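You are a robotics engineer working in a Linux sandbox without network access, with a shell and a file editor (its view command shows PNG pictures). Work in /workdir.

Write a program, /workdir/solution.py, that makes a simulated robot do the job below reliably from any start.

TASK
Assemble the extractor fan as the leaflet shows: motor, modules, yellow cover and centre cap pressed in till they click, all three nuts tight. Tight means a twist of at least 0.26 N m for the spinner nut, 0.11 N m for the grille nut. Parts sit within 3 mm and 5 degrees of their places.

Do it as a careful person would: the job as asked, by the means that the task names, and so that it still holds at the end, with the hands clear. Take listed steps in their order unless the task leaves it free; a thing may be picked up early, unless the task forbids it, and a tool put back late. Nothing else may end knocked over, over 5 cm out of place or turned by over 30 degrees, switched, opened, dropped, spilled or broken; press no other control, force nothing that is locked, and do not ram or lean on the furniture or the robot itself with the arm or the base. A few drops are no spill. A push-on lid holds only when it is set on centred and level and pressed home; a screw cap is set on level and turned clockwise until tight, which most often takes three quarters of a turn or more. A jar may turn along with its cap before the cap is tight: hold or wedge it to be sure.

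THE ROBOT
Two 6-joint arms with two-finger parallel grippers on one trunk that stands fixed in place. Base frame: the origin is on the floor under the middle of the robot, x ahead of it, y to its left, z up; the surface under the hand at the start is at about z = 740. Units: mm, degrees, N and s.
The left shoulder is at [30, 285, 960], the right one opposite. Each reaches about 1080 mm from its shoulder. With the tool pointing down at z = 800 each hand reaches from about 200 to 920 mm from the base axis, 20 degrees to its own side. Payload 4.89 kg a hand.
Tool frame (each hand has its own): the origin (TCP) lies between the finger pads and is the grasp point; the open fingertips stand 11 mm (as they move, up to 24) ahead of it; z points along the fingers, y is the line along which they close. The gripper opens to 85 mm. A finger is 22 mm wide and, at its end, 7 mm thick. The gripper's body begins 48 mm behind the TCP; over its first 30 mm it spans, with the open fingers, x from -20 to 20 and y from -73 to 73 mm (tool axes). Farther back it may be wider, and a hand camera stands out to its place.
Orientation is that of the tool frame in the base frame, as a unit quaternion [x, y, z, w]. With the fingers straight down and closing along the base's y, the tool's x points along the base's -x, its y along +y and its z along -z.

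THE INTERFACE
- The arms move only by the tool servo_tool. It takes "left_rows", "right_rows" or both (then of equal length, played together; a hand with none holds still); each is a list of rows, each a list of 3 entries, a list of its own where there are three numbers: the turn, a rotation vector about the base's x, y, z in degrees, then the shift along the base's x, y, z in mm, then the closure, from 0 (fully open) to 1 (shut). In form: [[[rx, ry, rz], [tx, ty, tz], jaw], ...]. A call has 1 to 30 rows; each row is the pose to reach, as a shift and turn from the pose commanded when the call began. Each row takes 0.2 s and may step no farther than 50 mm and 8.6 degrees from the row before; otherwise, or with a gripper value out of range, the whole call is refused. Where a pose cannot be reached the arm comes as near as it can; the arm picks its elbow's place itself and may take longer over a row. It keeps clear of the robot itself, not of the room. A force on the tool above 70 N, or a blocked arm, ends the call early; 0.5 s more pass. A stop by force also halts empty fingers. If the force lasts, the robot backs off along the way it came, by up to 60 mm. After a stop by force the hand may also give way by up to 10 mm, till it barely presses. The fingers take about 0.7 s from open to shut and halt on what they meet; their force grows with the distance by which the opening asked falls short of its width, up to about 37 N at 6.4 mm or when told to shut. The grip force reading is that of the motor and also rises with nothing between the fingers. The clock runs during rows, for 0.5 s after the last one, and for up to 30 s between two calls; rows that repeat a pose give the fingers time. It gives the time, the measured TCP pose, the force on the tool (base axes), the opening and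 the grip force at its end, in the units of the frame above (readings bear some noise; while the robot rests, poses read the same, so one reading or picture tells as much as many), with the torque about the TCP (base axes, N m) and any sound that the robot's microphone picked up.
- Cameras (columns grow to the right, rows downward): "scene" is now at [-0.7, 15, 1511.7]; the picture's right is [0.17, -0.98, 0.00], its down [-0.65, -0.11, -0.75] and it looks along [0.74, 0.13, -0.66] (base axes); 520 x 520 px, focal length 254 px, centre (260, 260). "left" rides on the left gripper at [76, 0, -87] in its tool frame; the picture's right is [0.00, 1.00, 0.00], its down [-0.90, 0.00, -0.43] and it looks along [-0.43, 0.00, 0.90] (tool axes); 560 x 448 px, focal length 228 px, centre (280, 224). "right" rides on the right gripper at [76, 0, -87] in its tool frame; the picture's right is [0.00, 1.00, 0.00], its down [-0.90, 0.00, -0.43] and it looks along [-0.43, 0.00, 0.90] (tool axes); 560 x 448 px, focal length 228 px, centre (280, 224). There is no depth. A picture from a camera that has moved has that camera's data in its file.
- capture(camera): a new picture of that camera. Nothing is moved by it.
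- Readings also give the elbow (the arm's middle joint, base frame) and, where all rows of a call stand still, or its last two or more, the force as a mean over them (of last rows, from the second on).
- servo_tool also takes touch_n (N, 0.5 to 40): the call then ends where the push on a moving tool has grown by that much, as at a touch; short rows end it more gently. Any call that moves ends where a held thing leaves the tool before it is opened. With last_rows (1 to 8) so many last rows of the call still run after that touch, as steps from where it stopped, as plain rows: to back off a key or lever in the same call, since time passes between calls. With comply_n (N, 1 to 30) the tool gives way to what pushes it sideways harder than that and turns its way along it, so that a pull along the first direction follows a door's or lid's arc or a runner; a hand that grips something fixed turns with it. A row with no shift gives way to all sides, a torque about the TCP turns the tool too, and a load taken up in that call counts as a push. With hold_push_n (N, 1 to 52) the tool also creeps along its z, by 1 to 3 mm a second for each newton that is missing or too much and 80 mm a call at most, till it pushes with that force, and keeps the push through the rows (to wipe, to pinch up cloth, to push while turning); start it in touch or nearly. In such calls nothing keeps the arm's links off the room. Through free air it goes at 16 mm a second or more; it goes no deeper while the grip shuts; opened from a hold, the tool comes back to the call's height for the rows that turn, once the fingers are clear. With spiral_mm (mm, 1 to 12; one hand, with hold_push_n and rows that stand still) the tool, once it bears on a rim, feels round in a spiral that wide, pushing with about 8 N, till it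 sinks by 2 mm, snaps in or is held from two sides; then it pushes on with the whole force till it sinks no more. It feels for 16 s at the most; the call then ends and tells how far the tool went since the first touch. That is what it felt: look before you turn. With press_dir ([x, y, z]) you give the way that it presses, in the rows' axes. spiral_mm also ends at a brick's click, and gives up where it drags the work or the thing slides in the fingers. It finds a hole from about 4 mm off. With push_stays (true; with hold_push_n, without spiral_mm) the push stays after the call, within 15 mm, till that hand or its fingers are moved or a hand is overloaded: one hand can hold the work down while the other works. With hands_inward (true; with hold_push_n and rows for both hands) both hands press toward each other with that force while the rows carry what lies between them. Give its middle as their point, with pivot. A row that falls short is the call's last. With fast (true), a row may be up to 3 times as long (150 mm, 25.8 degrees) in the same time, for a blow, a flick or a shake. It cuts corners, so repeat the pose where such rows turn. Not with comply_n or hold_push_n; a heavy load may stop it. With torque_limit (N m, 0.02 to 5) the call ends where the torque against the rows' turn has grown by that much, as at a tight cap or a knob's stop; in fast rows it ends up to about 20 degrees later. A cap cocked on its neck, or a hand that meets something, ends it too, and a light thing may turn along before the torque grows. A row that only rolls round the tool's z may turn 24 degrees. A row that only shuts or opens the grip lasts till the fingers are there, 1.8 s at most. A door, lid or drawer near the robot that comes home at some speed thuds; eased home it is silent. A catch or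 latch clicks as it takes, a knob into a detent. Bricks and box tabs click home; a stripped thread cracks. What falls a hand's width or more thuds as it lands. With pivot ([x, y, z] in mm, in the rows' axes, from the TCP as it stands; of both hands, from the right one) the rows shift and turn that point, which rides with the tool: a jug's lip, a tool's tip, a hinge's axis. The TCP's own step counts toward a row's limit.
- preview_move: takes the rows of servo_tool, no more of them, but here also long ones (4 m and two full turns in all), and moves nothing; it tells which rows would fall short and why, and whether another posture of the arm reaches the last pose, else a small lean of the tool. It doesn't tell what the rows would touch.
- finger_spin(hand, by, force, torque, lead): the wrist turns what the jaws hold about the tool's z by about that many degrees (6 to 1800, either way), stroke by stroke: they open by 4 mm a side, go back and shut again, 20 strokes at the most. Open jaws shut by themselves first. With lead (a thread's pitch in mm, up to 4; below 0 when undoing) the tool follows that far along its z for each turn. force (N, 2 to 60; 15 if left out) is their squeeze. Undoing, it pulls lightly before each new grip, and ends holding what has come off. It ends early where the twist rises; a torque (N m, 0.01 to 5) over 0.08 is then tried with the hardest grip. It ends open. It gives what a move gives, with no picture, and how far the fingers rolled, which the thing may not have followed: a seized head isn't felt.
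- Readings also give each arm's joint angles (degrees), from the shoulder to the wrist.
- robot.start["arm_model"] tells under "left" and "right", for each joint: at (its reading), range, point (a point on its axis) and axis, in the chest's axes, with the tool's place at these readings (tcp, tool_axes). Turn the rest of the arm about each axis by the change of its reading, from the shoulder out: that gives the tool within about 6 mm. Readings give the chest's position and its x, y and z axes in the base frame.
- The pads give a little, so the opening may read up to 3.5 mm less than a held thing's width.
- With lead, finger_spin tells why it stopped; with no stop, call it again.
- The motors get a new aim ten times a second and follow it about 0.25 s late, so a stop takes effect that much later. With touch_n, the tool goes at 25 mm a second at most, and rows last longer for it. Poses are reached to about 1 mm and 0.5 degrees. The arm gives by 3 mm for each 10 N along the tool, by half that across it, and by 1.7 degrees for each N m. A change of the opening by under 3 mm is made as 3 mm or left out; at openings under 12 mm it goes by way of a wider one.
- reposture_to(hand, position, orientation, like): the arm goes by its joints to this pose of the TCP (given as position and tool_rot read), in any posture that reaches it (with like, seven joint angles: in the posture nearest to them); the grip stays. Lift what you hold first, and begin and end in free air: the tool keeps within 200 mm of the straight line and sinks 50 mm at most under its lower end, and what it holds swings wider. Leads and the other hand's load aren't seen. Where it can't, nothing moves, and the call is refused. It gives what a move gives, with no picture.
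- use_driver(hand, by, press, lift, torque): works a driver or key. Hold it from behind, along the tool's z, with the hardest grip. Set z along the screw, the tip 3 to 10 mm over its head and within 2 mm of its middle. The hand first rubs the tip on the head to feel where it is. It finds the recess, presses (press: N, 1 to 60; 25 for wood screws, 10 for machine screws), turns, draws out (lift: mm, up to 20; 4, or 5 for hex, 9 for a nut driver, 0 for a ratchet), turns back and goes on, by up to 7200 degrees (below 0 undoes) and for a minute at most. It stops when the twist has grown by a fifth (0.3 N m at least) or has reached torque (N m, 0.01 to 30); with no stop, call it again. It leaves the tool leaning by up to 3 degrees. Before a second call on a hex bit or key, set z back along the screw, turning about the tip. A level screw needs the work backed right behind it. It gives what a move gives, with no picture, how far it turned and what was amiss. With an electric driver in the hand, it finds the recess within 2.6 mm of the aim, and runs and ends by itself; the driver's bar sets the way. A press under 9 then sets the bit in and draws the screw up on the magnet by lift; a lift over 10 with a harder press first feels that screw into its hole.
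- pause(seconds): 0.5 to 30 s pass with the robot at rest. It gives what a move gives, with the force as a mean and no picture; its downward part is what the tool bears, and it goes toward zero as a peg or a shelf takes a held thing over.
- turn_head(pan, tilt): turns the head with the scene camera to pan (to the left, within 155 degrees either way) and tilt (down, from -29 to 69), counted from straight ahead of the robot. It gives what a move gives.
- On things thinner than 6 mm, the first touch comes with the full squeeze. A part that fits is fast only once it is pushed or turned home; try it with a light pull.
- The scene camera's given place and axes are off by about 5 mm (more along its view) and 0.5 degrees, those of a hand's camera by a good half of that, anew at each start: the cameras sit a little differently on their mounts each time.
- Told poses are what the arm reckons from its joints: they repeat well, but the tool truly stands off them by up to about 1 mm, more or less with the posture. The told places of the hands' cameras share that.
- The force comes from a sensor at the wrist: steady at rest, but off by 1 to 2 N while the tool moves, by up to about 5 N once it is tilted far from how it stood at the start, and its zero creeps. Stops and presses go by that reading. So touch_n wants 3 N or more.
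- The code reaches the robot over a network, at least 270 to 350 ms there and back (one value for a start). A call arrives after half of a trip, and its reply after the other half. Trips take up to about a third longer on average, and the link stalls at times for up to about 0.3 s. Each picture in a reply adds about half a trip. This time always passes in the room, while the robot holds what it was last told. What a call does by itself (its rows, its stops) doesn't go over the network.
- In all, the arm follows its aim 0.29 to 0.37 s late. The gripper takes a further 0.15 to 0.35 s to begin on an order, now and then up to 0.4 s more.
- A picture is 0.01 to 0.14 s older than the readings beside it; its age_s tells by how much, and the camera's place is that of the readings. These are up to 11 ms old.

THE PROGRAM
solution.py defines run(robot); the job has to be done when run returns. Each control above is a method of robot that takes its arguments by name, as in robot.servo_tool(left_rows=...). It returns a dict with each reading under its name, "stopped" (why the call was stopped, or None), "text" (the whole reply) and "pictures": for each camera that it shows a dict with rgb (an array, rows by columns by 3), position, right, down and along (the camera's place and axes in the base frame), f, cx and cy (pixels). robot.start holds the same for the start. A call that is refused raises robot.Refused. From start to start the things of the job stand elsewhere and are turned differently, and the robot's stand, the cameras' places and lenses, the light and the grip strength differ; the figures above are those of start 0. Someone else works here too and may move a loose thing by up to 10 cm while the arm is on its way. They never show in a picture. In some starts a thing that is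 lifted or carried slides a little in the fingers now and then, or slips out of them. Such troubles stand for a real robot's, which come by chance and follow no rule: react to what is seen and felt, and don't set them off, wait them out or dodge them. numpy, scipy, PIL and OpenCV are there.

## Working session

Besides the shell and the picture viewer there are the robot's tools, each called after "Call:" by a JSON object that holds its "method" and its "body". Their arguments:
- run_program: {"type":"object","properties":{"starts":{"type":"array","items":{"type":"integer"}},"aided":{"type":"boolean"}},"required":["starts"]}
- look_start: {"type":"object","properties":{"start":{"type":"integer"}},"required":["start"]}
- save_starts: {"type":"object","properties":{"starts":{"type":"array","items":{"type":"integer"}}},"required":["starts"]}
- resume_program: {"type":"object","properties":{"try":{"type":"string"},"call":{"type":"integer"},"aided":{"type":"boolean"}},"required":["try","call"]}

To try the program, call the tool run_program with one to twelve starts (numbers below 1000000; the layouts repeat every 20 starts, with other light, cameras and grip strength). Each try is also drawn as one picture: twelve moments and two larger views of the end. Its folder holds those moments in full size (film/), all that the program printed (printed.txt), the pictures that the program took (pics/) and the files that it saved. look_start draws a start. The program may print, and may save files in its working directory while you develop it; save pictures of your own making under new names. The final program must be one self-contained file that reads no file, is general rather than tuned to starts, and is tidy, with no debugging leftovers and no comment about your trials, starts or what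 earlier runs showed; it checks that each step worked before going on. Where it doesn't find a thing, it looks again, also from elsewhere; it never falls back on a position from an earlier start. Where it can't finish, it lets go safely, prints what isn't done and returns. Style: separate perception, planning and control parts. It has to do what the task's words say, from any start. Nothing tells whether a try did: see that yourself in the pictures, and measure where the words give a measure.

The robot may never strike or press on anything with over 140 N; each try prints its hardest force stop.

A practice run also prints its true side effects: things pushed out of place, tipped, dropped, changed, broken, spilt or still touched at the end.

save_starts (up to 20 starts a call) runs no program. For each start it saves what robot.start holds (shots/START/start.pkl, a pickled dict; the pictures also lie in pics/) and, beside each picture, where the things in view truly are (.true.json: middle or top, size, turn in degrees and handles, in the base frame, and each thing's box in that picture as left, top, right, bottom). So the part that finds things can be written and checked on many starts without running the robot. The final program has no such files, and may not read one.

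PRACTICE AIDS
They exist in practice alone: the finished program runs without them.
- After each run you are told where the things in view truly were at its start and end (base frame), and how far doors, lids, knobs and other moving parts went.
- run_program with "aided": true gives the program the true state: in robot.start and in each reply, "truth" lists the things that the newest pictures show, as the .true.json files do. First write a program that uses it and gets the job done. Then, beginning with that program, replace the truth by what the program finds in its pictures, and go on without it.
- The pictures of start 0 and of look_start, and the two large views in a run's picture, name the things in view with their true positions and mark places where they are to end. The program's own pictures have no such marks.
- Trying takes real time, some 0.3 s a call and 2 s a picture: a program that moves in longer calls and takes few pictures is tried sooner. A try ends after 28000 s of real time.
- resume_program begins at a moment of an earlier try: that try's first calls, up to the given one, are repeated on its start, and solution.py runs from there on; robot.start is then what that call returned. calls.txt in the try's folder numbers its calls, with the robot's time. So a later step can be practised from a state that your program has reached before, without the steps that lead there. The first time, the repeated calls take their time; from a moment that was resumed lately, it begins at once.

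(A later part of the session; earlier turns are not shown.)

```bash
cd /workdir; cat tools/geo.py; cat tools/fith.py; cat tools/fitp.py; cat tools/mont.py tools/up.py; ls runs; cat solution.py | tail -60
```

```text
import numpy as np, pickle, cv2
from scipy.spatial.transform import Rotation as Rot
from scipy.optimize import least_squares
from scipy.ndimage import map_coordinates
class V:
    def __init__(s,f):
        d=pickle.load(open(f,'rb')); P=d['pic']; s.d=d
        s.rgb=P['rgb']; s.c=np.array(P['position']); s.R=np.array([P['right'],P['down'],P['along']]).T
        s.R=Rot.from_matrix(s.R).as_matrix()
        s.f=P['f']; s.cx=P['cx']; s.cy=P['cy']; s.im=cv2.GaussianBlur(s.rgb.astype(np.float32),(0,0),0.6)
    def pose(s,cal):
        return s.c+s.R@cal[:3], s.R@Rot.from_rotvec(cal[3:6],degrees=True).as_matrix()
    def proj(s,X,cal):
        c,R=s.pose(cal); Y=(X-c)@R
        x=Y[:,:2]/Y[:,2:]
        k=cal[7] if len(cal)>7 else 0; fs=1+(cal[6]/100 if len(cal)>6 else 0)
        x=x*(1+k/100*(x**2).sum(1,keepdims=True))
        return x*s.f*fs+[s.cx-0.5,s.cy-0.5]
    def ray(s,u,v,cal):
        c,R=s.pose(cal); return c,R@np.array([(u-s.cx+.5)/s.f,(v-s.cy+.5)/s.f,1])
def circle(x,y,z,r,n=48):
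    a=np.arange(n)*2*np.pi/n
    return np.c_[x+r*np.cos(a),y+r*np.sin(a),np.full(n,z)],np.c_[-np.sin(a),np.cos(a),0*a]
def rect(x,y,z,w,h,n=12):
    t=(np.arange(n)+1)/(n+1)*2-1; o=np.ones(n)
    P=np.r_[np.c_[t,o],np.c_[t,-o],np.c_[o,t],np.c_[-o,t]]*[w/2,h/2]+[x,y]
    T=np.r_[np.tile([1,0,0],(2*n,1)),np.tile([0,1,0],(2*n,1))]
    return np.c_[P,np.full(4*n,z)],T
def world(P,pose):
    a=np.radians(pose[2]); R=np.array([[np.cos(a),-np.sin(a),0],[np.sin(a),np.cos(a),0],[0,0,1]])
    return P@R.T+[pose[0],pose[1],0]
def search(v,uv,n,r):
    t=np.c_[-n[:,1],n[:,0]]; s=np.arange(-r-.5,r+.51,.25)
    prof=0
    for k in(-1,0,1):
        Q=uv[:,None]+n[:,None]*s[None,:,None]+t[:,None]*k
        prof=prof+cv2.remap(v.im,Q[...,0].astype(np.float32),Q[...,1].astype(np.float32),cv2.INTER_CUBIC)/3
    g=np.linalg.norm(prof[:,4:]-prof[:,:-4],axis=2); ss=s[2:-2]
    i=np.argmax(g*np.exp(-.5*(ss/r)**2),1); ok=(i>0)&(i<len(ss)-1); i=np.clip(i,1,len(ss)-2); j=np.arange(len(i))
    a,b,c=g[j,i-1],g[j,i],g[j,i+1]; ok&=(b>=a)&(b>=c)&(b>8)
    d=ss[i]+.25*np.clip(.5*(a-c)/(a-2*b+c-1e-9),-1,1)
    return d,ok,b
def draw(v,cal,feats,pose,scale=3,crop=None):
    im=cv2.resize(v.rgb,None,fx=scale,fy=scale,interpolation=cv2.INTER_CUBIC)
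    for P,T in feats:
        for u in v.proj(world(P,pose),cal):
            if np.abs(u).max()<2000: cv2.circle(im,tuple(np.round(((u+.5)*scale-.5)*16).astype(int)),16,(255,0,255),-1,cv2.LINE_AA,4)
    if crop: im=im[crop[1]*scale:crop[3]*scale,crop[0]*scale:crop[2]*scale]
    return im
def ortho(v,cal,pose,z,ext=115,res=.25):
    g=np.arange(-ext,ext,res)+res/2; X,Y=np.meshgrid(g,-g)
    uv=v.proj(world(np.c_[X.ravel(),Y.ravel(),np.full(X.size,z)],pose),cal).reshape(*X.shape,2).astype(np.float32)
    return cv2.remap(v.rgb,uv[...,0],uv[...,1],cv2.INTER_CUBIC)
import sys; sys.path.insert(0,'/workdir/tools')
from geo import *
from PIL import Image
vs=[V(f'/workdir/runs/003_start5/hous_{k}.pkl') for k in range(8)]
st=np.stack([v.im.mean(2) for v in vs]); mask=(np.sort(st,0)[-2]<75).astype(np.uint8); mask[:235]=0; mask=cv2.dilate(mask,np.ones((9,9)))
par=dict(cx=0,cy=0,cz=0,rx=0,ry=0,rz=0,fs=0,k=0,X=711,Y=104,A=-90,
 fz=801,fw=220,fh=200, pz=809,pw=180, tx=-56,ty=-65,tz=812,tw=42,th=28, sx=62,sy=-63,sw=28,sh=28,
 dz=830,dr=54,iz=825,ir=47,cuz=774,cur=24,cui=21,bx=-45,by=68,bz=819,bw=46,bh=13,kx=62,ky=62,kz=819,kr=14,ki=11.5,px=74,piz=850,pir=7.5,stz=864,str=3)
def model(p):
    F=dict(frame=rect(0,0,p['fz'],p['fw'],p['fh'],30),plate=rect(0,0,p['pz'],p['pw'],p['pw'],30),
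     timer=rect(p['tx'],p['ty'],p['tz'],p['tw'],p['th'],8),sens=rect(p['sx'],p['sy'],p['tz'],p['sw'],p['sh'],8),
     duct=circle(0,0,p['dz'],p['dr'],72),inner=circle(0,0,p['iz'],p['ir'],72),cup=circle(0,0,p['cuz'],p['cur']),cupi=circle(0,0,p['cuz'],p['cui']),
     block=rect(p['bx'],p['by'],p['bz'],p['bw'],p['bh'],8),cap=circle(p['kx'],p['ky'],p['kz'],p['kr'],32),capi=circle(p['kx'],p['ky'],p['kz'],p['ki'],32),
     p1=circle(p['px'],0,p['piz'],p['pir'],16),p2=circle(-p['px'],0,p['piz'],p['pir'],16))
    return F
def stack(p):
    F=model(p); return np.vstack([f[0] for f in F.values()]),np.vstack([f[1] for f in F.values()]),np.concatenate([[k]*len(f[0]) for k,f in F.items()])
def cal(p): return np.array([p[k] for k in 'cx cy cz rx ry rz fs k'.split()],float)
def fit(free,r):
    P,T,lab=stack(par); pose=(par['X'],par['Y'],par['A']); obs=[]
    for v in vs:
        uv=v.proj(world(P,pose),cal(par)); t=v.proj(world(P+.1*T,pose),cal(par))-uv; t/=np.linalg.norm(t,axis=1,keepdims=True); n=np.c_[-t[:,1],t[:,0]]
        d,ok,b=search(v,uv,n,r); ij=np.clip(uv.round().astype(int),0,[559,447]); ok&=mask[ij[:,1],ij[:,0]]==0
        obs.append((ok,(uv+n*d[:,None])[ok],n[ok]))
    def res(x):
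        p=dict(par,**dict(zip(free,x))); W=world(stack(p)[0],(p['X'],p['Y'],p['A']))
        return np.concatenate([((v.proj(W[ok],cal(p))-q)*n).sum(1) for v,(ok,q,n) in zip(vs,obs)])
    s=least_squares(res,[par[k] for k in free],loss='cauchy',f_scale=.3,max_nfev=15); par.update(zip(free,s.x))
    L=np.concatenate([lab[ok] for ok,q,n in obs])
    return {k:round(float(np.median(np.abs(s.fun[L==k]))),2) for k in dict.fromkeys(L)}
base='cx cy cz rx ry rz X Y A fz'.split()
for r in(4,3): fit(base,r)
allp=[k for k in par if k not in('fs','k','stz','str','fw','fh')]
for r in(3,2.5,2,1.5,1.5): e=fit(allp,r)
print(e); print({k:round(float(v),2) for k,v in par.items()})
keep=dict(par)
ims=[draw(vs[k],cal(par),model(par).values(),(par['X'],par['Y'],par['A']),3,(130,80,430,370)) for k in(1,6)]
Image.fromarray(np.hstack(ims)).save('/workdir/tmp/a.png')
for r in(1.5,1.5): e=fit(allp+['fs','k'],r)
print(e); print({k:round(float(v),2) for k,v in par.items()})
import sys; sys.path.insert(0,'/workdir/tools')
from geo import *
from PIL import Image
def run(vs,par,model,stages,show,mask):
    def stack(p):
        F=model(p); return np.vstack([f[0] for f in F.values()]),np.vstack([f[1] for f in F.values()]),np.concatenate([[k]*len(f[0]) for k,f in F.items()])
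    def cal(p): return np.array([p[k] for k in 'cx cy cz rx ry rz'.split()],float)
    for free,r in stages:
        P,T,lab=stack(par); obs=[]
        for v in vs:
            uv=v.proj(P,cal(par)); t=v.proj(P+.1*T,cal(par))-uv; t/=np.linalg.norm(t,axis=1,keepdims=True); n=np.c_[-t[:,1],t[:,0]]
            d,ok,b=search(v,uv,n,r); ij=np.clip(uv.round().astype(int),0,[559,447]); ok&=(mask[ij[:,1],ij[:,0]]==0)&(np.abs(uv-ij).max(1)<1)
            obs.append((ok,(uv+n*d[:,None])[ok],n[ok]))
        def res(x):
            p=dict(par,**dict(zip(free,x))); W=stack(p)[0]
            return np.concatenate([((v.proj(W[ok],cal(p))-q)*n).sum(1) for v,(ok,q,n) in zip(vs,obs)])
        s=least_squares(res,[par[k] for k in free],loss='cauchy',f_scale=.3,max_nfev=15); par.update(zip(free,s.x))
        L=np.concatenate([lab[ok] for ok,q,n in obs])
    print({str(k):round(float(np.median(np.abs(s.fun[L==k]))),2) for k in dict.fromkeys(L)}); print({k:round(float(v),1) for k,v in par.items()})
    return [draw(vs[k],cal(par),model(par).values(),(0,0,0),sc,c) for k,c,sc in show]
def mk(fs):
    st=np.stack([V(f).im.mean(2) for f in fs]); mask=(np.sort(st,0)[-2]<70).astype(np.uint8); mask[:250]=0; return cv2.dilate(mask,np.ones((9,9)))
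D='/workdir/runs/003_start5/'
vs=[V(D+f'green_{k}.pkl') for k in range(4)]+[V(D+f'hous_{k}.pkl') for k in (0,4)]
par=dict(cx=1.5,cy=1.62,cz=-1.08,rx=.22,ry=.16,rz=.03,sx=660,sy=370,sr=49.5,sz=747,kr=23,ki=19,kz=763,gx=825,gy=370,gz=793,gw=188,hx=73,hr=3.5,vr=57,br=19,bz=812,b2r=21,b2z=804)
def model(p): return dict(s=circle(p['sx'],p['sy'],p['sz'],p['sr']),k=circle(p['sx'],p['sy'],p['kz'],p['kr']),ki=circle(p['sx'],p['sy'],p['kz'],p['ki']),
  g=rect(p['gx'],p['gy'],p['gz'],p['gw'],p['gw'],20),h1=circle(p['gx'],p['gy']+p['hx'],p['gz'],p['hr'],12),h2=circle(p['gx'],p['gy']-p['hx'],p['gz'],p['hr'],12),v=circle(p['gx'],p['gy'],p['gz'],p['vr']),b=circle(p['gx'],p['gy'],p['bz'],p['br'],24))
fr=[k for k in par if k[0] not in'cr' and 'b2' not in k]
ims=run(vs,par,model,[(['sx','sy','gx','gy','gz','kz'],4),(fr,3),(fr,2),(fr,1.5)],[(1,(200,150,360,300),5),(3,(200,150,360,300),5)],mk([D+f'hous_{k}.pkl' for k in range(8)]))
ims[1]=cv2.resize(vs[3].rgb[150:300,200:360],None,fx=5,fy=5,interpolation=cv2.INTER_CUBIC)
ims[0]=cv2.resize(vs[5].rgb[260:340,470:555],(800,750),interpolation=cv2.INTER_CUBIC)
Image.fromarray(np.hstack([i[::-1,::-1] for i in ims])).save('/workdir/tmp/a.png')
vs=[V(D+f'blue_{k}.pkl') for k in range(9)]
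par=dict(cx=0,cy=0,cz=0,rx=0,ry=0,rz=0,ir=15,iz=776,ih=3.3,mr=20,mz=780,spr=11,spz=756,cpr=21,cpz=755,kr=9.5,kz=776,nr=11.5,nz=757,nh=3,tz=768,tw=36,th=22,vw=55,vh=21,vz=761,ox=0,oy=0)
def model(p): 
    return dict(i=circle(835,-189,p['iz'],p['ir'],24),ih=circle(835,-189,p['iz'],p['ih'],12),m=circle(848,-346,p['mz'],p['mr'],24),sp=circle(773,-356,p['spz'],p['spr'],24),cp=circle(773,-281,p['cpz'],p['cpr'],24),
   k=circle(713,-321,p['kz'],p['kr'],24),n=circle(648,-276,p['nz'],p['nr'],24),n2=circle(648,-351,p['nz'],p['nr'],24),nh=circle(648,-276,p['nz'],p['nh'],12),t=rect(723,-171,p['tz'],p['th'],p['tw'],8),v=rect(648,-186,p['vz'],p['vh'],p['vw'],8))
fr=[k for k in par if k[0]!='o']
ims=run(vs,par,model,[(fr[:6],5),(fr[:6],3),(fr,3),(fr,2),(fr,1.5)],[(7,(30,10,400,300),4)],mk([D+f'blue_{k}.pkl' for k in range(9)]))
Image.fromarray(np.hstack([i[::-1,::-1] for i in ims])).save('/workdir/tmp/b.png')
import sys
from PIL import Image
# mont.py out cols scale rot files...
out,cols,s,rot=sys.argv[1],int(sys.argv[2]),float(sys.argv[3]),int(sys.argv[4]); fs=sys.argv[5:]
ims=[Image.open(f).convert('RGB').rotate(rot,expand=True) for f in fs]
w=int(max(i.width for i in ims)*s); h=int(max(i.height for i in ims)*s)
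W=Image.new('RGB',(cols*w,((len(ims)+cols-1)//cols)*h))
for k,i in enumerate(ims): W.paste(i.resize((int(i.width*s),int(i.height*s)),Image.LANCZOS),((k%cols)*w,(k//cols)*h))
W.save(out)
import sys
from PIL import Image
# up.py in out scale [l t r b]
im=Image.open(sys.argv[1]); s=float(sys.argv[3])
if len(sys.argv)>4: im=im.crop(tuple(int(x) for x in sys.argv[4:8]))
im.resize((int(im.width*s),int(im.height*s)),Image.LANCZOS).save(sys.argv[2])
002_start5
003_start5
004_start3
005_start3
006_start3
007_start3
008_start3
009_start3
010_start3
011_start3
012_start3
013_start3
    def cam_to(s,c,R,**k):
        return s.move(np.array(c)-R.apply(CAM_P),R,**k)
    def snap(s,name):
        rep=s.r.capture(camera=s.h); P=rep['pictures'][s.h]
        pickle.dump(dict(pic=P,p=s.p,q=s.R.as_quat(),truth=rep.get('truth'),gap=s.gap),open(name+'.pkl','wb'))
        Image.fromarray(P['rgb']).save(name+'.png')
        return rep
def truth(rep,name):
    return [x for x in rep['truth'] if x['name']==name]
def show(rep,*names):
    for n in names:
        for t in truth(rep,n): print('    TRUE',n,t['centre'],t.get('yaw'),t.get('tilt'),t.get('foot_top_z'),{k:v for k,v in t.items() if k not in('name','centre','size','yaw','tilt','foot_top_z','box')})
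def hxy(H,x,y):
    a=np.radians(H['yaw']); return np.array(H['centre'][:2])+[x*np.cos(a)-y*np.sin(a),x*np.sin(a)+y*np.cos(a)]
def pick(A,t,w,ztip,yaw,tag,carry=905):
    xy=t['centre'][:2]; R=down(yaw)
    A.move([*A.p[:2],max(A.p[2],carry)])
    A.move([*xy,carry],R,jaw=jaw_for(w+20))
    A.fine([*xy,ztip+tip(w)],R)
    A.grip(1.0)
    A.move([*xy,carry],R,step=25,tag='lifted')
    show(A.snap(tag+'_lift'),t['name'])
def roll(A,deg,dz=0,step=24,tail=0,**k):
    n=int(np.ceil(abs(deg)/step)); z=A.R.apply([0,0,1.])
    rows=[[(z*deg*i/n).tolist(),(z*dz*i/n).tolist(),A.jaw] for i in range(1,n+1)]
    return A.servo(rows+[rows[-1]]*tail,tag='roll',**k)
def yaws(rep,*names):
    print('      ',[(t['name'].split()[-1],t['centre'],t['yaw'],t['tilt']) for n in names for t in truth(rep,n)])
def resume(robot):
    rep=robot.pause(seconds=0.5); robot.start=dict(robot.start,**{k:v for k,v in rep.items() if k not in('pictures',)})
def housing(A,tag):
    return truth(A.snap(tag),'fan housing')[0]
def place(A,name,t,w,ztip,gyaw,loc,dyaw,zrim,zseat,height,tag,press=True):
    pick(A,t,w,ztip,gyaw,tag,905)
    H=HH[0]
    yaw=wrap(gyaw+H['yaw']+dyaw-t['yaw']); xy=hxy(H,*loc); off=ztip-744+tip(w)
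    A.move([*xy,905],down(yaw)); rep=A.snap(tag+'_over'); H=HH[0]=truth(rep,'fan housing')[0]; xy=hxy(H,*loc); show(rep,name)
    A.fine([*xy,zrim+3+off],down(yaw))
    rep=A.move([*xy,zseat+off-3],step=1.5,touch_n=4); show(rep,name); print('    depth left',A.p[2]-zseat-off)
    show(A.push(8),name); print('    depth left',A.p[2]-zseat-off)
    if press: show(A.push(16),name); print('    depth left',A.p[2]-zseat-off)
    A.snap(tag+'_in')
    A.grip(jaw_for(w+8)); A.move([*A.p[:2],zseat+height+tip(0)+8])
    if press:
        A.grip(1.0)
        for f in (10,20,30,40): show(A.push(f,n=3),name)
    A.move([*A.p[:2],925]); rep=A.snap(tag+'_after'); show(rep,name,'fan housing'); HH[0]=truth(rep,'fan housing')[0]
    for q in truth(rep,name):
        a=np.radians(HH[0]['yaw']); d=np.array(q['centre'][:2])-HH[0]['centre'][:2]; print('    local',(d[0]*np.cos(a)+d[1]*np.sin(a)).round(1),(-d[0]*np.sin(a)+d[1]*np.cos(a)).round(1))
HH=[None]
def T(n,x,y,a): return dict(name=n,centre=[x,y],yaw=a)
def run(robot):
    resume(robot)
    A=Arm(robot,'right')
    A.grip(1.0); roll(A,190,0,step=10); A.grip(jaw_for(32)); A.move(A.p+[0,0,70])
    HH[0]=housing(A,'h0')
    place(A,'humidity sensor',T('humidity sensor',606,-269,-79),22,755,11,(62,-64),-90,813,804,24,'sens')
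    place(A,'timer module',T('timer module',601,-210,-92),22,755,-92,(-58,-66),180,813,804,24,'timer')
    place(A,'motor capacitor',T('motor capacitor',586,-360,-92),22,762,0,(62,63),-45,817,804,32,'capa')
    place(A,'terminal cover',T('terminal cover',526,-223,-92),21,751.5,-92,(-45,70),180,819,804,17,'cover')
```

```bash
cd /workdir; cat shots/3/pics/000_scene.true.json | head -c 5000; echo; ls shots/3 shots/3/pics; tail -5 runs/008_start3/calls.txt; ls runs/008_start3 runs/003_start5
```

```text
{"time_s": 0.0, "things": [{"name": "fan housing", "centre": [580.0, 50.0, 802.0], "size": [220.0, 200.0, 124.0], "yaw": -24.0, "tilt": 0, "foot_top_z": [740.0, 864.0], "box": [218, 241, 285, 302]}, {"name": "fan impeller", "centre": [713.0, -233.0, 760.0], "size": [85.0, 87.0, 32.0], "yaw": -92.0, "tilt": 0, "foot_top_z": [744.0, 776.0], "box": [307, 243, 324, 258]}, {"name": "motor capacitor", "centre": [586.0, -360.0, 760.0], "size": [22.0, 22.0, 32.0], "yaw": -92.0, "tilt": 0, "foot_top_z": [744.0, 776.0], "box": [346, 267, 353, 276]}, {"name": "insect screen", "centre": [560.0, 320.0, 753.0], "size": [99.0, 99.0, 19.0], "yaw": -90.0, "tilt": 0, "foot_top_z": [744.0, 763.0], "box": [177, 265, 202, 285]}, {"name": "front grille", "centre": [725.0, 320.0, 778.0], "size": [188.0, 188.0, 68.0], "yaw": -90.0, "tilt": 0, "foot_top_z": [744.0, 812.0], "box": [170, 227, 220, 263]}, {"name": "fan motor", "centre": [720.0, -389.0, 782.0], "size": [40.0, 40.0, 76.0], "yaw": -92.0, "tilt": 0, "foot_top_z": [744.0, 820.0], "box": [344, 239, 355, 254]}, {"name": "spinner nut", "centre": [645.0, -397.0, 750.0], "size": [22.0, 22.0, 13.0], "yaw": -92.0, "tilt": 0, "foot_top_z": [744.0, 757.0]}, {"name": "timer module", "centre": [601.0, -210.0, 756.0], "size": [36.0, 22.0, 24.0], "yaw":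 -92.0, "tilt": 0, "foot_top_z": [744.0, 768.0], "box": [309, 265, 318, 272]}, {"name": "humidity sensor", "centre": [606.0, -269.0, 756.0], "size": [22.0, 22.0, 24.0], "yaw": -79.0, "tilt": 0, "foot_top_z": [744.0, 768.0], "box": [323, 264, 331, 272]}, {"name": "terminal cover", "centre": [526.0, -223.0, 752.0], "size": [55.0, 21.0, 17.0], "yaw": -92.0, "tilt": 0, "foot_top_z": [744.0, 761.0], "box": [312, 280, 326, 287]}, {"name": "grille nut", "centre": [523.0, -313.0, 750.0], "size": [23.0, 23.0, 13.0], "yaw": -92.0, "tilt": 0, "foot_top_z": [744.0, 757.0], "box": [338, 282, 344, 288]}, {"name": "grille nut", "centre": [520.0, -388.0, 750.0], "size": [23.0, 23.0, 13.0], "yaw": -92.0, "tilt": 0, "foot_top_z": [744.0, 757.0], "box": [356, 282, 363, 289]}, {"name": "centre cap", "centre": [648.0, -322.0, 750.0], "size": [42.0, 42.0, 12.0], "yaw": -92.0, "tilt": 0, "foot_top_z": [744.0, 756.0], "box": [332, 258, 342, 266]}, {"name": "module tray", "centre": [628.0, -301.0, 745.0], "size": [280.0, 300.0, 11.0], "yaw": -92.0, "tilt": 0, "foot_top_z": [740.0, 751.0], "box": [299, 240, 374, 297]}, {"name": "green parts tray", "centre": [665.0, 320.0, 745.0], "size": [230.0, 340.0, 11.0], "yaw": -90.0, "tilt": 0, "foot_top_z": [740.0, 751.0], "box": [158, 232, 225, 289]}, {"name": "yellow t-shirt", "centre": [933.0, -405.0, 776.0], "corners": [[832.0, -355.0, 748.0], [981.0, -523.0, 752.0], [1033.0, -440.0, 746.0], [862.0, -306.0, 748.0]], "top_z": 855.0, "own_corners": [[854.0, -410.0, 745.0], [926.0, -402.0, 745.0], [983.0, -504.0, 745.0], [878.0, -329.0, 745.0]], "lies_open": 0.21, "neck": [1017.0, -428.0, 749.0], "box": [325, 201, 362, 223]}]}
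shots/3:
pics
start.pkl

shots/3/pics:
000_left.json
000_left.png
000_left.true.json
000_right.json
000_right.png
000_right.true.json
000_scene.json
000_scene.png
000_scene.true.json
90 295.3 s servo_tool
91 297.1 s servo_tool
92 298.9 s servo_tool
93 300.8 s servo_tool
94 301.2 s capture
runs/003_start5:
blue_0.pkl
blue_0.png
blue_1.pkl
blue_1.png
blue_2.pkl
blue_2.png
blue_3.pkl
blue_3.png
blue_4.pkl
blue_4.png
blue_5.pkl
blue_5.png
blue_6.pkl
blue_6.png
blue_7.pkl
blue_7.png
blue_8.pkl
blue_8.png
calls.txt
film
film.png
green_0.pkl
green_0.png
green_1.pkl
green_1.png
green_2.pkl
green_2.png
green_3.pkl
green_3.png
hous_0.pkl
hous_0.png
hous_1.pkl
hous_1.png
hous_2.pkl
hous_2.png
hous_3.pkl
hous_3.png
hous_4.pkl
hous_4.png
hous_5.pkl
hous_5.png
hous_6.pkl
hous_6.png
hous_7.pkl
hous_7.png
leaf_0_0.pkl
leaf_0_0.png
leaf_0_1.pkl
leaf_0_1.png
leaf_0_2.pkl
leaf_0_2.png
leaf_1_0.pkl
leaf_1_0.png
leaf_1_1.pkl
leaf_1_1.png
leaf_1_2.pkl
leaf_1_2.png
pics
printed.txt
solution.py

runs/008_start3:
calls.txt
film
film.png
pics
printed.txt
solution.py
spin_u.pkl
spin_u.png
```

View /workdir/start0/pics/000_scene.png

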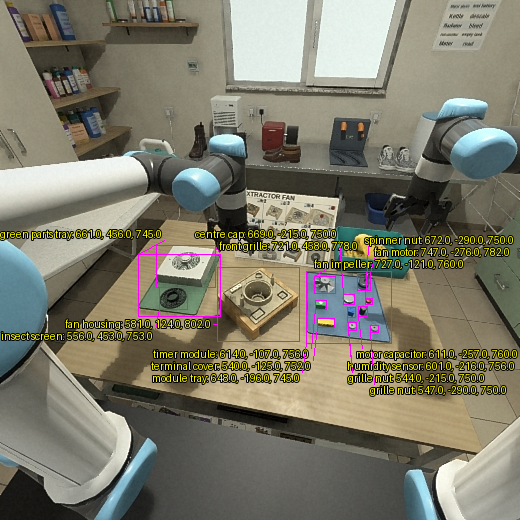

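```bash
cd /workdir; python3 tools/mont.py tmp/a.png 2 1.5 180 runs/003_start5/blue_0.png runs/003_start5/blue_7.png runs/003_start5/hous_1.png runs/003_start5/green_1.png; python3 -c "
import pickle
for n in ['blue_0','blue_7','hous_1','green_1']:
    d=pickle.load(open(f'runs/003_start5/{n}.pkl','rb')); print(n,d['p'],d['q'].round(3),d['pic']['position'],d['pic']['along'],d['pic']['down'])
"
```

```text
blue_0 [ 783.  -260.6  908.5] [ 0.002  0.976 -0.003 -0.217] [ 751.5 -260.7 1018.8] [ 0.0063 -0.0055 -1.    ] [ 1.     -0.0028  0.0063]
blue_7 [ 806.7 -199.6  849.6] [-0.004  0.999 -0.004  0.04 ] [ 724.3 -200.1  929.3] [ 0.5029 -0.0019 -0.8644] [0.8644 0.0115 0.5028]
hous_1 [742.2 104.  889.5] [ 0.     0.976  0.001 -0.219] [ 710.1  104.4 1001. ] [ 0.0024  0.0019 -1.    ] [ 1.     -0.0013  0.0024]
green_1 [638.8 370.2 850.2] [-0.001  0.999 -0.002  0.043] [555.6 371.2 931.2] [ 0.5045 -0.0048 -0.8634] [0.8634 0.004  0.5045]
```

View /workdir/tmp/a.png

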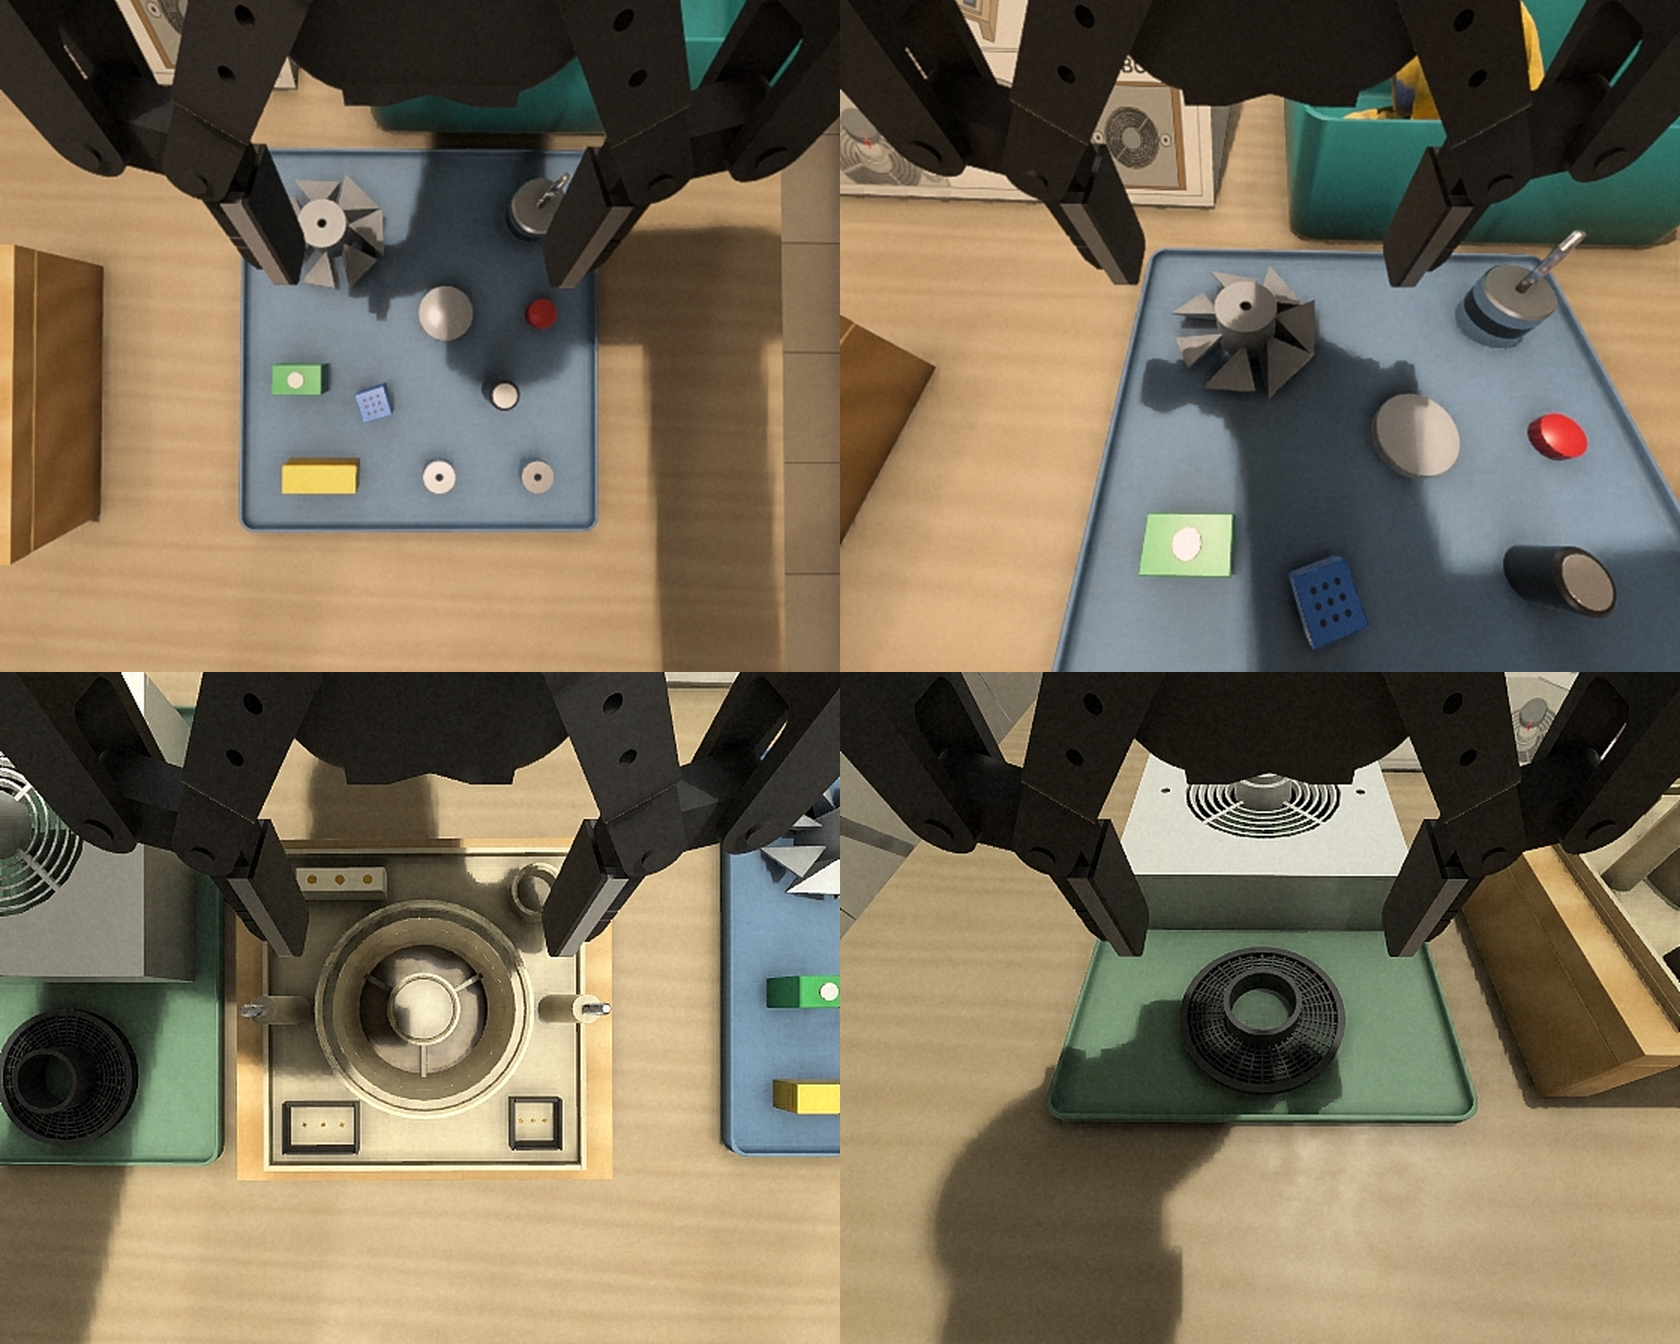

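```bash
mkdir -p /workdir/src; cd /workdir; cat > dev/ctl0.py <<'EOF'
import math, pickle
import numpy as np
from scipy.spatial.transform import Rotation
from PIL import Image
STD=('t:','left_','right_','chest','head pan','left joints','right joints','truth','pictures')
CAMERA_AT=np.array([76.0,0.0,-87.0])
def wrap(a,m=360.0): return (a+m/2)%m-m/2
def pointing_down(yaw): return Rotation.from_euler('z',yaw,degrees=True)*Rotation.from_quat([0,1,0,0])
def tip_lead(w): return math.sqrt(57.3**2-(w/2-5.2)**2)-32.5
class Arm:
    def __init__(s,robot,side,start):
        s.robot,s.side=robot,side
        s.axis=np.array([60.0,420.0 if side=='left' else -420.0])
        s.read(start); s.yaw=0; s.sync()
        s.opening=s.gap if s.squeeze<8 else 0.0
        s.log('init')
    def read(s,rep):
        s.rep=rep
        s.position=np.array(rep[s.side+'_position'],float); s.rot=Rotation.from_quat(rep[s.side+'_tool_rot'])
        s.gap=rep[s.side+'_finger_gap']; s.squeeze=rep[s.side+'_finger_force']
        s.force=np.array(rep[s.side+'_ft_force']); s.torque=np.array(rep[s.side+'_ft_torque'])
    def neutral(s,xy):
        d=np.asarray(xy[:2])-s.axis; side=math.degrees(math.asin(138/max(np.hypot(*d),139)))
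        return math.degrees(math.atan2(d[1],d[0]))+(side if s.side=='left' else -side)
    def myaw(s):
        x=s.rot.apply([-1,0,0]); n=s.neutral(s.position)
        return n+wrap(math.degrees(math.atan2(x[1],x[0]))-n)
    def sync(s):
        s.aim=s.position.copy(); s.yaw=s.myaw()
        s.lean=(pointing_down(s.yaw)*s.rot.inv()).as_rotvec(degrees=True)
    def log(s,tag):
        ex=[l for l in s.rep['text'].split('\n') if not l.startswith(STD)]
        print(f"t={s.rep['t']} {s.side[0]} {tag} p={s.position.tolist()} e={(s.position-s.aim).round(1).tolist()} yaw={s.myaw():.1f} F={s.force.tolist()} Tz={s.torque[2]} gap={s.gap} gf={s.squeeze}",ex or '')
    def play(s,poses,tag='',**opt):
        """poses: (x,y,z,yaw,opening)"""
        for k in range(0,len(poses),30):
            chunk=poses[k:k+30]; rows=[]
            for p in chunk:
                turn=p[3]-s.yaw
                if np.abs(s.lean).max()>0 and abs(turn)<170:
                    rv=(Rotation.from_euler('z',turn,degrees=True)*Rotation.from_rotvec(s.lean,degrees=True)).as_rotvec(degrees=True)
                else: rv=np.array([0,0,turn])
                rows.append([rv.tolist(),(np.array(p[:3])-s.aim).tolist(),float(np.clip(1-p[4]/85,0,1))])
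            rep=s.robot.servo_tool(**{s.side+'_rows':rows},**opt); s.read(rep)
            s.aim=np.array(chunk[-1][:3],float); s.yaw=chunk[-1][3]; s.opening=chunk[-1][4]; s.lean=np.zeros(3)
            if rep['stopped'] or 'hold_push_n' in opt:
                s.aim[2]=s.position[2]-0.3*max(0,s.force[2]-s.f0)
                if np.hypot(*(s.aim-s.position)[:2])>2.5: s.aim[:2]=s.position[:2]
                if 'torque_limit' in opt or abs(s.yaw-s.myaw())>2: s.yaw=s.myaw()
            if tag or opt or any(not l.startswith(STD) for l in rep['text'].split('\n')): s.log(tag+str(opt or ''))
            if rep['stopped']: break
        return rep
    f0=0
    def path(s,points,step=45,turn=8.4,opening=None):
        opening=s.opening if opening is None else opening
        a=np.r_[s.aim,s.yaw]; out=[]
        for b in points:
            b=np.array(b,float); n=max(1,math.ceil(max(np.linalg.norm((b-a)[:3])/step,abs(b[3]-a[3])/turn)))
            out+=[(*(a+(b-a)*i/n),opening) for i in range(1,n+1)]; a=b
        return out
    def move(s,xy=None,z=None,yaw=None,opening=None,step=45,hold=0,tag='',**opt):
        p=[*(s.aim[:2] if xy is None else xy[:2]),s.aim[2] if z is None else z,s.yaw if yaw is None else yaw]
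        P=s.path([p],step=step,opening=opening)
        return s.play(P+P[-1:]*hold,tag,**opt)
    def roll(s,by,step=24,dz=0,hold=0,**opt):
        P=s.path([[*s.aim[:2],s.aim[2]+dz,s.yaw+by]],turn=step)
        return s.play(P+P[-1:]*hold,'roll',**opt)
    def fingers(s,opening,tag='fingers'):
        return s.play([(*s.aim,s.yaw,opening)],tag)
    def push(s,n,rows=5):
        return s.play([(*s.aim,s.yaw,s.opening)]*rows,hold_push_n=n)
    def look(s,name=None,sync=True):
        rep=s.robot.capture(camera=s.side); P=rep['pictures'][s.side]
        right,down,along=(np.array(P[k]) for k in('right','down','along'))
        y=right; z=0.9026*along-0.4305*down; x=np.cross(y,z)
        R=Rotation.from_matrix(np.array([x,y,z]).T); p=np.array(P['position'])-R.apply(CAMERA_AT)
        if name:
            pickle.dump(dict(pic=P,p=s.position,q=s.rot.as_quat(),truth=rep.get('truth'),gap=s.gap),open(name+'.pkl','wb'))
            Image.fromarray(P['rgb']).save(name+'.png')
        print('    look',name,'p-aim',(p-s.aim).round(2),'p-last',(p-s.position).round(2),'rot',(R*pointing_down(s.yaw).inv()).as_rotvec(degrees=True).round(2),(s.rot*pointing_down(s.yaw).inv()).as_rotvec(degrees=True).round(2))
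        return rep
    def settle(s):
        s.read(s.robot.pause(seconds=0.5)); e=s.position-s.aim; s.sync(); print('    settle',e.round(2),s.lean.round(2)); s.f0=s.force[2]
def truth(rep,name): return [x for x in rep['truth'] if x['name']==name]
def show(rep,*names):
    for n in names:
        for t in truth(rep,n): print('    TRUE',n,t['centre'],t.get('yaw'),t.get('tilt'),t.get('foot_top_z'))
def hxy(H,x,y):
    a=np.radians(H['yaw']); return np.array(H['centre'][:2])+[x*np.cos(a)-y*np.sin(a),x*np.sin(a)+y*np.cos(a)]
def local(H,q):
    a=np.radians(H['yaw']); d=np.array(q['centre'][:2])-H['centre'][:2]
    return np.array([d[0]*np.cos(a)+d[1]*np.sin(a),-d[0]*np.sin(a)+d[1]*np.cos(a)]).round(1)
EOF
cat > dev/t1.py <<'EOF'
HH=[None]
def T(n,x,y,a): return dict(name=n,centre=[x,y],yaw=a)
def pick(A,t,w,ztip,yaw,tag,carry=905):
    A.move(z=max(A.aim[2],carry)); A.move(t['centre'],carry,yaw,opening=min(85,w+20))
    A.move(z=ztip+tip_lead(w)+45); rep=A.look(tag+'_pre'); A.settle()
    t=min(truth(rep,t['name']),key=lambda q:np.hypot(*(np.array(q['centre'][:2])-t['centre'][:2])))
    A.move(t['centre'],ztip+tip_lead(w),touch_n=5,step=5)
    A.fingers(0)
    A.move(z=carry,step=25,tag='lifted'); show(A.look(tag+'_lift'),t['name'])
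    return t
def place(A,name,t,w,ztip,gyaw,loc,dyaw,zrim,zseat,height,tag,press=True,m=360):
    t=pick(A,t,w,ztip,gyaw,tag,905)
    H=HH[0]
    yaw=wrap(gyaw+H['yaw']+dyaw-t['yaw']); xy=hxy(H,*loc); off=ztip-744+tip_lead(w)
    A.move(xy,905,yaw); A.move(z=zrim+8+off); rep=A.look(tag+'_over'); H=HH[0]=truth(rep,'fan housing')[0]; xy=hxy(H,*loc); show(rep,name)
    A.settle(); A.move(xy,zrim+3+off,wrap(gyaw+H['yaw']+dyaw-t['yaw']),hold=1,tag='over')
    rep=A.move(z=zseat+off-3,step=1.5,touch_n=4); show(rep,name); print('    depth left',A.position[2]-zseat-off)
    show(A.push(8),name); print('    depth left',A.position[2]-zseat-off)
    A.look(tag+'_in')
    A.move(z=A.position[2],hold=1,tag='unload')
    A.fingers(w+8); A.move(z=zseat+height+tip_lead(0)+10); A.settle()
    if press:
        A.fingers(0)
        A.move(z=zseat+height+tip_lead(0)-2,step=1.5,touch_n=3)
        for f in (10,20,30,40): show(A.push(f,rows=3),name)
    A.move(z=925); A.move(z=925,opening=60); rep=A.look(tag+'_after'); show(rep,name,'fan housing'); HH[0]=truth(rep,'fan housing')[0]
    for q in truth(rep,name): print('    local',local(HH[0],q))
def run(robot):
    st=robot.pause(seconds=0.5)
    A=Arm(robot,'right',st); A.yaw=193+wrap(A.yaw-193)
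    A.fingers(0); A.roll(-190,step=10); A.fingers(32); A.move(z=A.aim[2]+70); A.settle()
    HH[0]=truth(A.look('h0'),'fan housing')[0]
    place(A,'humidity sensor',T('humidity sensor',606,-269,-79),22,755,11,(61.6,-64),-90,813,806,24,'sens')
    place(A,'timer module',T('timer module',601,-210,-92),22,755,-92,(-58,-66),180,813,806,24,'timer')
    place(A,'motor capacitor',T('motor capacitor',586,-360,-92),22,762,0,(61.5,63.1),-45,817,806,32,'capa')
    place(A,'terminal cover',T('terminal cover',526,-223,-92),21,751.5,-92,(-45,70),180,819,806,17,'cover')
EOF
cat dev/ctl0.py dev/t1.py > solution.py; grep -n "" runs/013_start3/printed.txt | head -8
```

```text
1:t=274.6 grip p=[581.0, 46.6, 859.3] yaw=-167.0 F=[0.3, -1.2, 0.4] T=[0.0, 0.01, 0.0] gap=21.8 gf=33.1 
2:t=279.5 roll p=[580.5, 46.3, 858.9] yaw=3.2 F=[0.1, -0.1, 1.3] T=[0.0, 0.07, 0.12] gap=21.4 gf=32.8 
3:t=281.1 grip p=[580.3, 46.2, 859.0] yaw=3.0 F=[0.1, 0.1, 1.1] T=[-0.02, 0.02, 0.0] gap=31.6 gf=0.1 
4:    fine [-0.7  0.6 -0.1] [ 0.5  0.5 -0. ] [-0.11 -0.01 -0.09]
5:t=292.9 grip p=[606.4, -268.5, 779.5] yaw=11.1 F=[-0.2, -0.3, 0.7] T=[0.05, -0.02, 0.01] gap=21.8 gf=32.8 
6:t=295.1 lifted p=[605.7, -269.5, 904.8] yaw=11.1 F=[0.2, -0.5, -0.2] T=[0.08, 0.04, 0.0] gap=21.8 gf=32.8 
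7:    TRUE humidity sensor [606.0, -269.0, 881.0] -79.0 0 [869.0, 893.0] {}
8:    TRUE humidity sensor [608.0, -37.0, 881.0] -116.0 0 [869.0, 893.0] {}
```

Call:
{"method": "resume_program", "body": {"try": "008_start3", "call": 77, "aided": true}}

```text
start 3: the program ran to its end; ended at 496 s after 127 calls; force stops 0; side effects: none; picture: runs/014_start3/film.png
truly, at the start (base frame, mm): fan housing middle [580.0, 50.0, 802.0], turned -24.0 degrees; fan impeller middle [713.0, -233.0, 760.0], turned -92.0 degrees; motor capacitor middle [586.0, -360.0, 760.0], turned -92.0 degrees; insect screen middle [560.0, 320.0, 753.0], turned -90.0 degrees; front grille middle [725.0, 320.0, 778.0], turned -90.0 degrees; fan motor middle [720.0, -389.0, 782.0], turned -92.0 degrees; spinner nut middle [645.0, -397.0, 750.0], turned -92.0 degrees; timer module middle [601.0, -210.0, 756.0], turned -92.0 degrees; humidity sensor middle [606.0, -269.0, 756.0], turned -79.0 degrees; terminal cover middle [526.0, -223.0, 752.0], turned -92.0 degrees; grille nut middle [523.0, -313.0, 750.0], turned -92.0 degrees; grille nut middle [520.0, -388.0, 750.0], turned -92.0 degrees; centre cap middle [648.0, -322.0, 750.0], turned -92.0 degrees; module tray middle [628.0, -301.0, 745.0], turned -92.0 degrees; green parts tray middle [665.0, 320.0, 745.0], turned -90.0 degrees; yellow t-shirt middle [933.0, -405.0, 776.0], its own corners (two of the hem, then the upper outer ends) [[854.0, -410.0, 745.0], [926.0, -402.0, 745.0], [983.0, -504.0, 745.0], [878.0, -329.0, 745.0]], the middle of its top edge [1017.0, -428.0, 749.0], 21% lying open
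truly, at the end (base frame, mm): fan housing middle [580.0, 57.0, 802.0], turned -23.0 degrees; fan impeller middle [580.0, 58.0, 816.0], turned -100.0 degrees; motor capacitor middle [662.0, 91.0, 822.0], turned -67.0 degrees; insect screen middle [560.0, 320.0, 753.0], turned -90.0 degrees; front grille middle [725.0, 320.0, 778.0], turned -90.0 degrees; fan motor middle [580.0, 57.0, 804.0], turned -100.0 degrees; spinner nut middle [580.0, 57.0, 839.0], turned -117.0 degrees; timer module middle [501.0, 19.0, 818.0], turned 157.0 degrees; humidity sensor middle [612.0, -27.0, 818.0], turned -114.0 degrees; terminal cover middle [567.0, 139.0, 815.0], turned 157.0 degrees; green parts tray middle [665.0, 320.0, 745.0], turned -90.0 degrees; fan leaflet middle [944.0, -41.0, 873.0], turned -88.0 degrees
 
t=472.0 r {'touch_n': 4} p=[565.8, 139.0, 839.2] e=[-0.1, -0.0, 0.2] yaw=156.9 F=[0.2, 0.1, 2.0] Tz=0.01 gap=20.7 gf=32.8 ["stopped in row 13 (right hand): the force on the tool changed by as much as was asked; the commanded pose now lies on the row's line, as far along as the tool got"]
    TRUE terminal cover [566.0, 139.0, 816.0] 157.0 0 [807.0, 825.0]
    depth left 1.1456399562663222
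t=474.0 r {'hold_push_n': 8} p=[566.0, 139.0, 839.0] e=[0.1, -0.0, 1.8] yaw=156.9 F=[-0.9, -0.7, 7.5] Tz=0.03 gap=20.7 gf=32.9 
    TRUE terminal cover [567.0, 139.0, 816.0] 157.0 0 [807.0, 824.0]
    depth left 0.9456399562662767
    look cover_in p-aim [-0.66  0.31  0.62] p-last [-0.73  0.33 -1.21] rot [ 0.24 -0.35  0.02] [ 0.2  -0.16 -0.07]
t=476.2 r unload p=[566.1, 138.7, 839.1] e=[0.2, -0.3, 0.1] yaw=156.9 F=[-0.1, 1.1, 5.5] Tz=0.01 gap=20.7 gf=32.7 
t=478.3 r fingers p=[566.2, 138.6, 839.2] e=[0.3, -0.4, 0.2] yaw=156.9 F=[0.1, -0.2, 1.4] Tz=0.01 gap=28.9 gf=0.1 
    settle [ 0.17 -0.42 -1.76] [-0.07  0.25 -0.  ]
t=482.8 r fingers p=[566.3, 138.6, 855.8] e=[0.2, 0.0, 0.0] yaw=156.9 F=[-0.4, -0.8, 0.7] Tz=-0.02 gap=0.0 gf=26.8 
t=485.3 r {'touch_n': 3} p=[566.0, 138.4, 848.4] e=[-0.1, -0.2, 0.5] yaw=156.9 F=[0.1, -0.7, 2.4] Tz=0.0 gap=0.0 gf=23.3 ["stopped in row 7 (right hand): the force on the tool changed by as much as was asked; the commanded pose now lies on the row's line, as far along as the tool got"]
t=486.9 r {'hold_push_n': 10} p=[566.2, 138.5, 848.1] e=[0.1, -0.1, 2.5] yaw=156.9 F=[-0.9, -1.8, 9.2] Tz=0.0 gap=0.0 gf=23.4 
    TRUE terminal cover [567.0, 139.0, 816.0] 157.0 0 [807.0, 824.0]
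t=488.6 r {'hold_push_n': 20} p=[566.4, 138.7, 847.7] e=[0.3, 0.1, 5.5] yaw=156.8 F=[-0.8, -3.5, 19.1] Tz=-0.06 gap=0.0 gf=22.6 
    TRUE terminal cover [567.0, 139.0, 816.0] 157.0 0 [807.0, 824.0]
t=490.3 r {'hold_push_n': 30} p=[566.2, 139.1, 846.4] e=[0.1, 0.5, 8.5] yaw=156.9 F=[-5.8, -5.8, 29.2] Tz=-0.04 gap=0.0 gf=23.3 ['heard: snap']
    TRUE terminal cover [567.0, 139.0, 815.0] 157.0 0 [806.0, 823.0]
t=491.9 r {'hold_push_n': 40} p=[566.3, 139.2, 846.4] e=[0.2, 0.6, 11.5] yaw=156.9 F=[-8.0, -7.4, 39.1] Tz=-0.03 gap=0.0 gf=23.0 
    TRUE terminal cover [567.0, 139.0, 815.0] 157.0 0 [806.0, 823.0]
    look cover_after p-aim [-1.39  0.2  -9.41] p-last [-1.09  0.2  -1.01] rot [0.05 0.13 0.13] [0.05 0.22 0.  ]
    TRUE terminal cover [567.0, 139.0, 815.0] 157.0 0 [806.0, 823.0]
    TRUE fan housing [580.0, 57.0, 802.0] -23.0 0 [740.0, 864.0]
    local [-44.   70.4]
```

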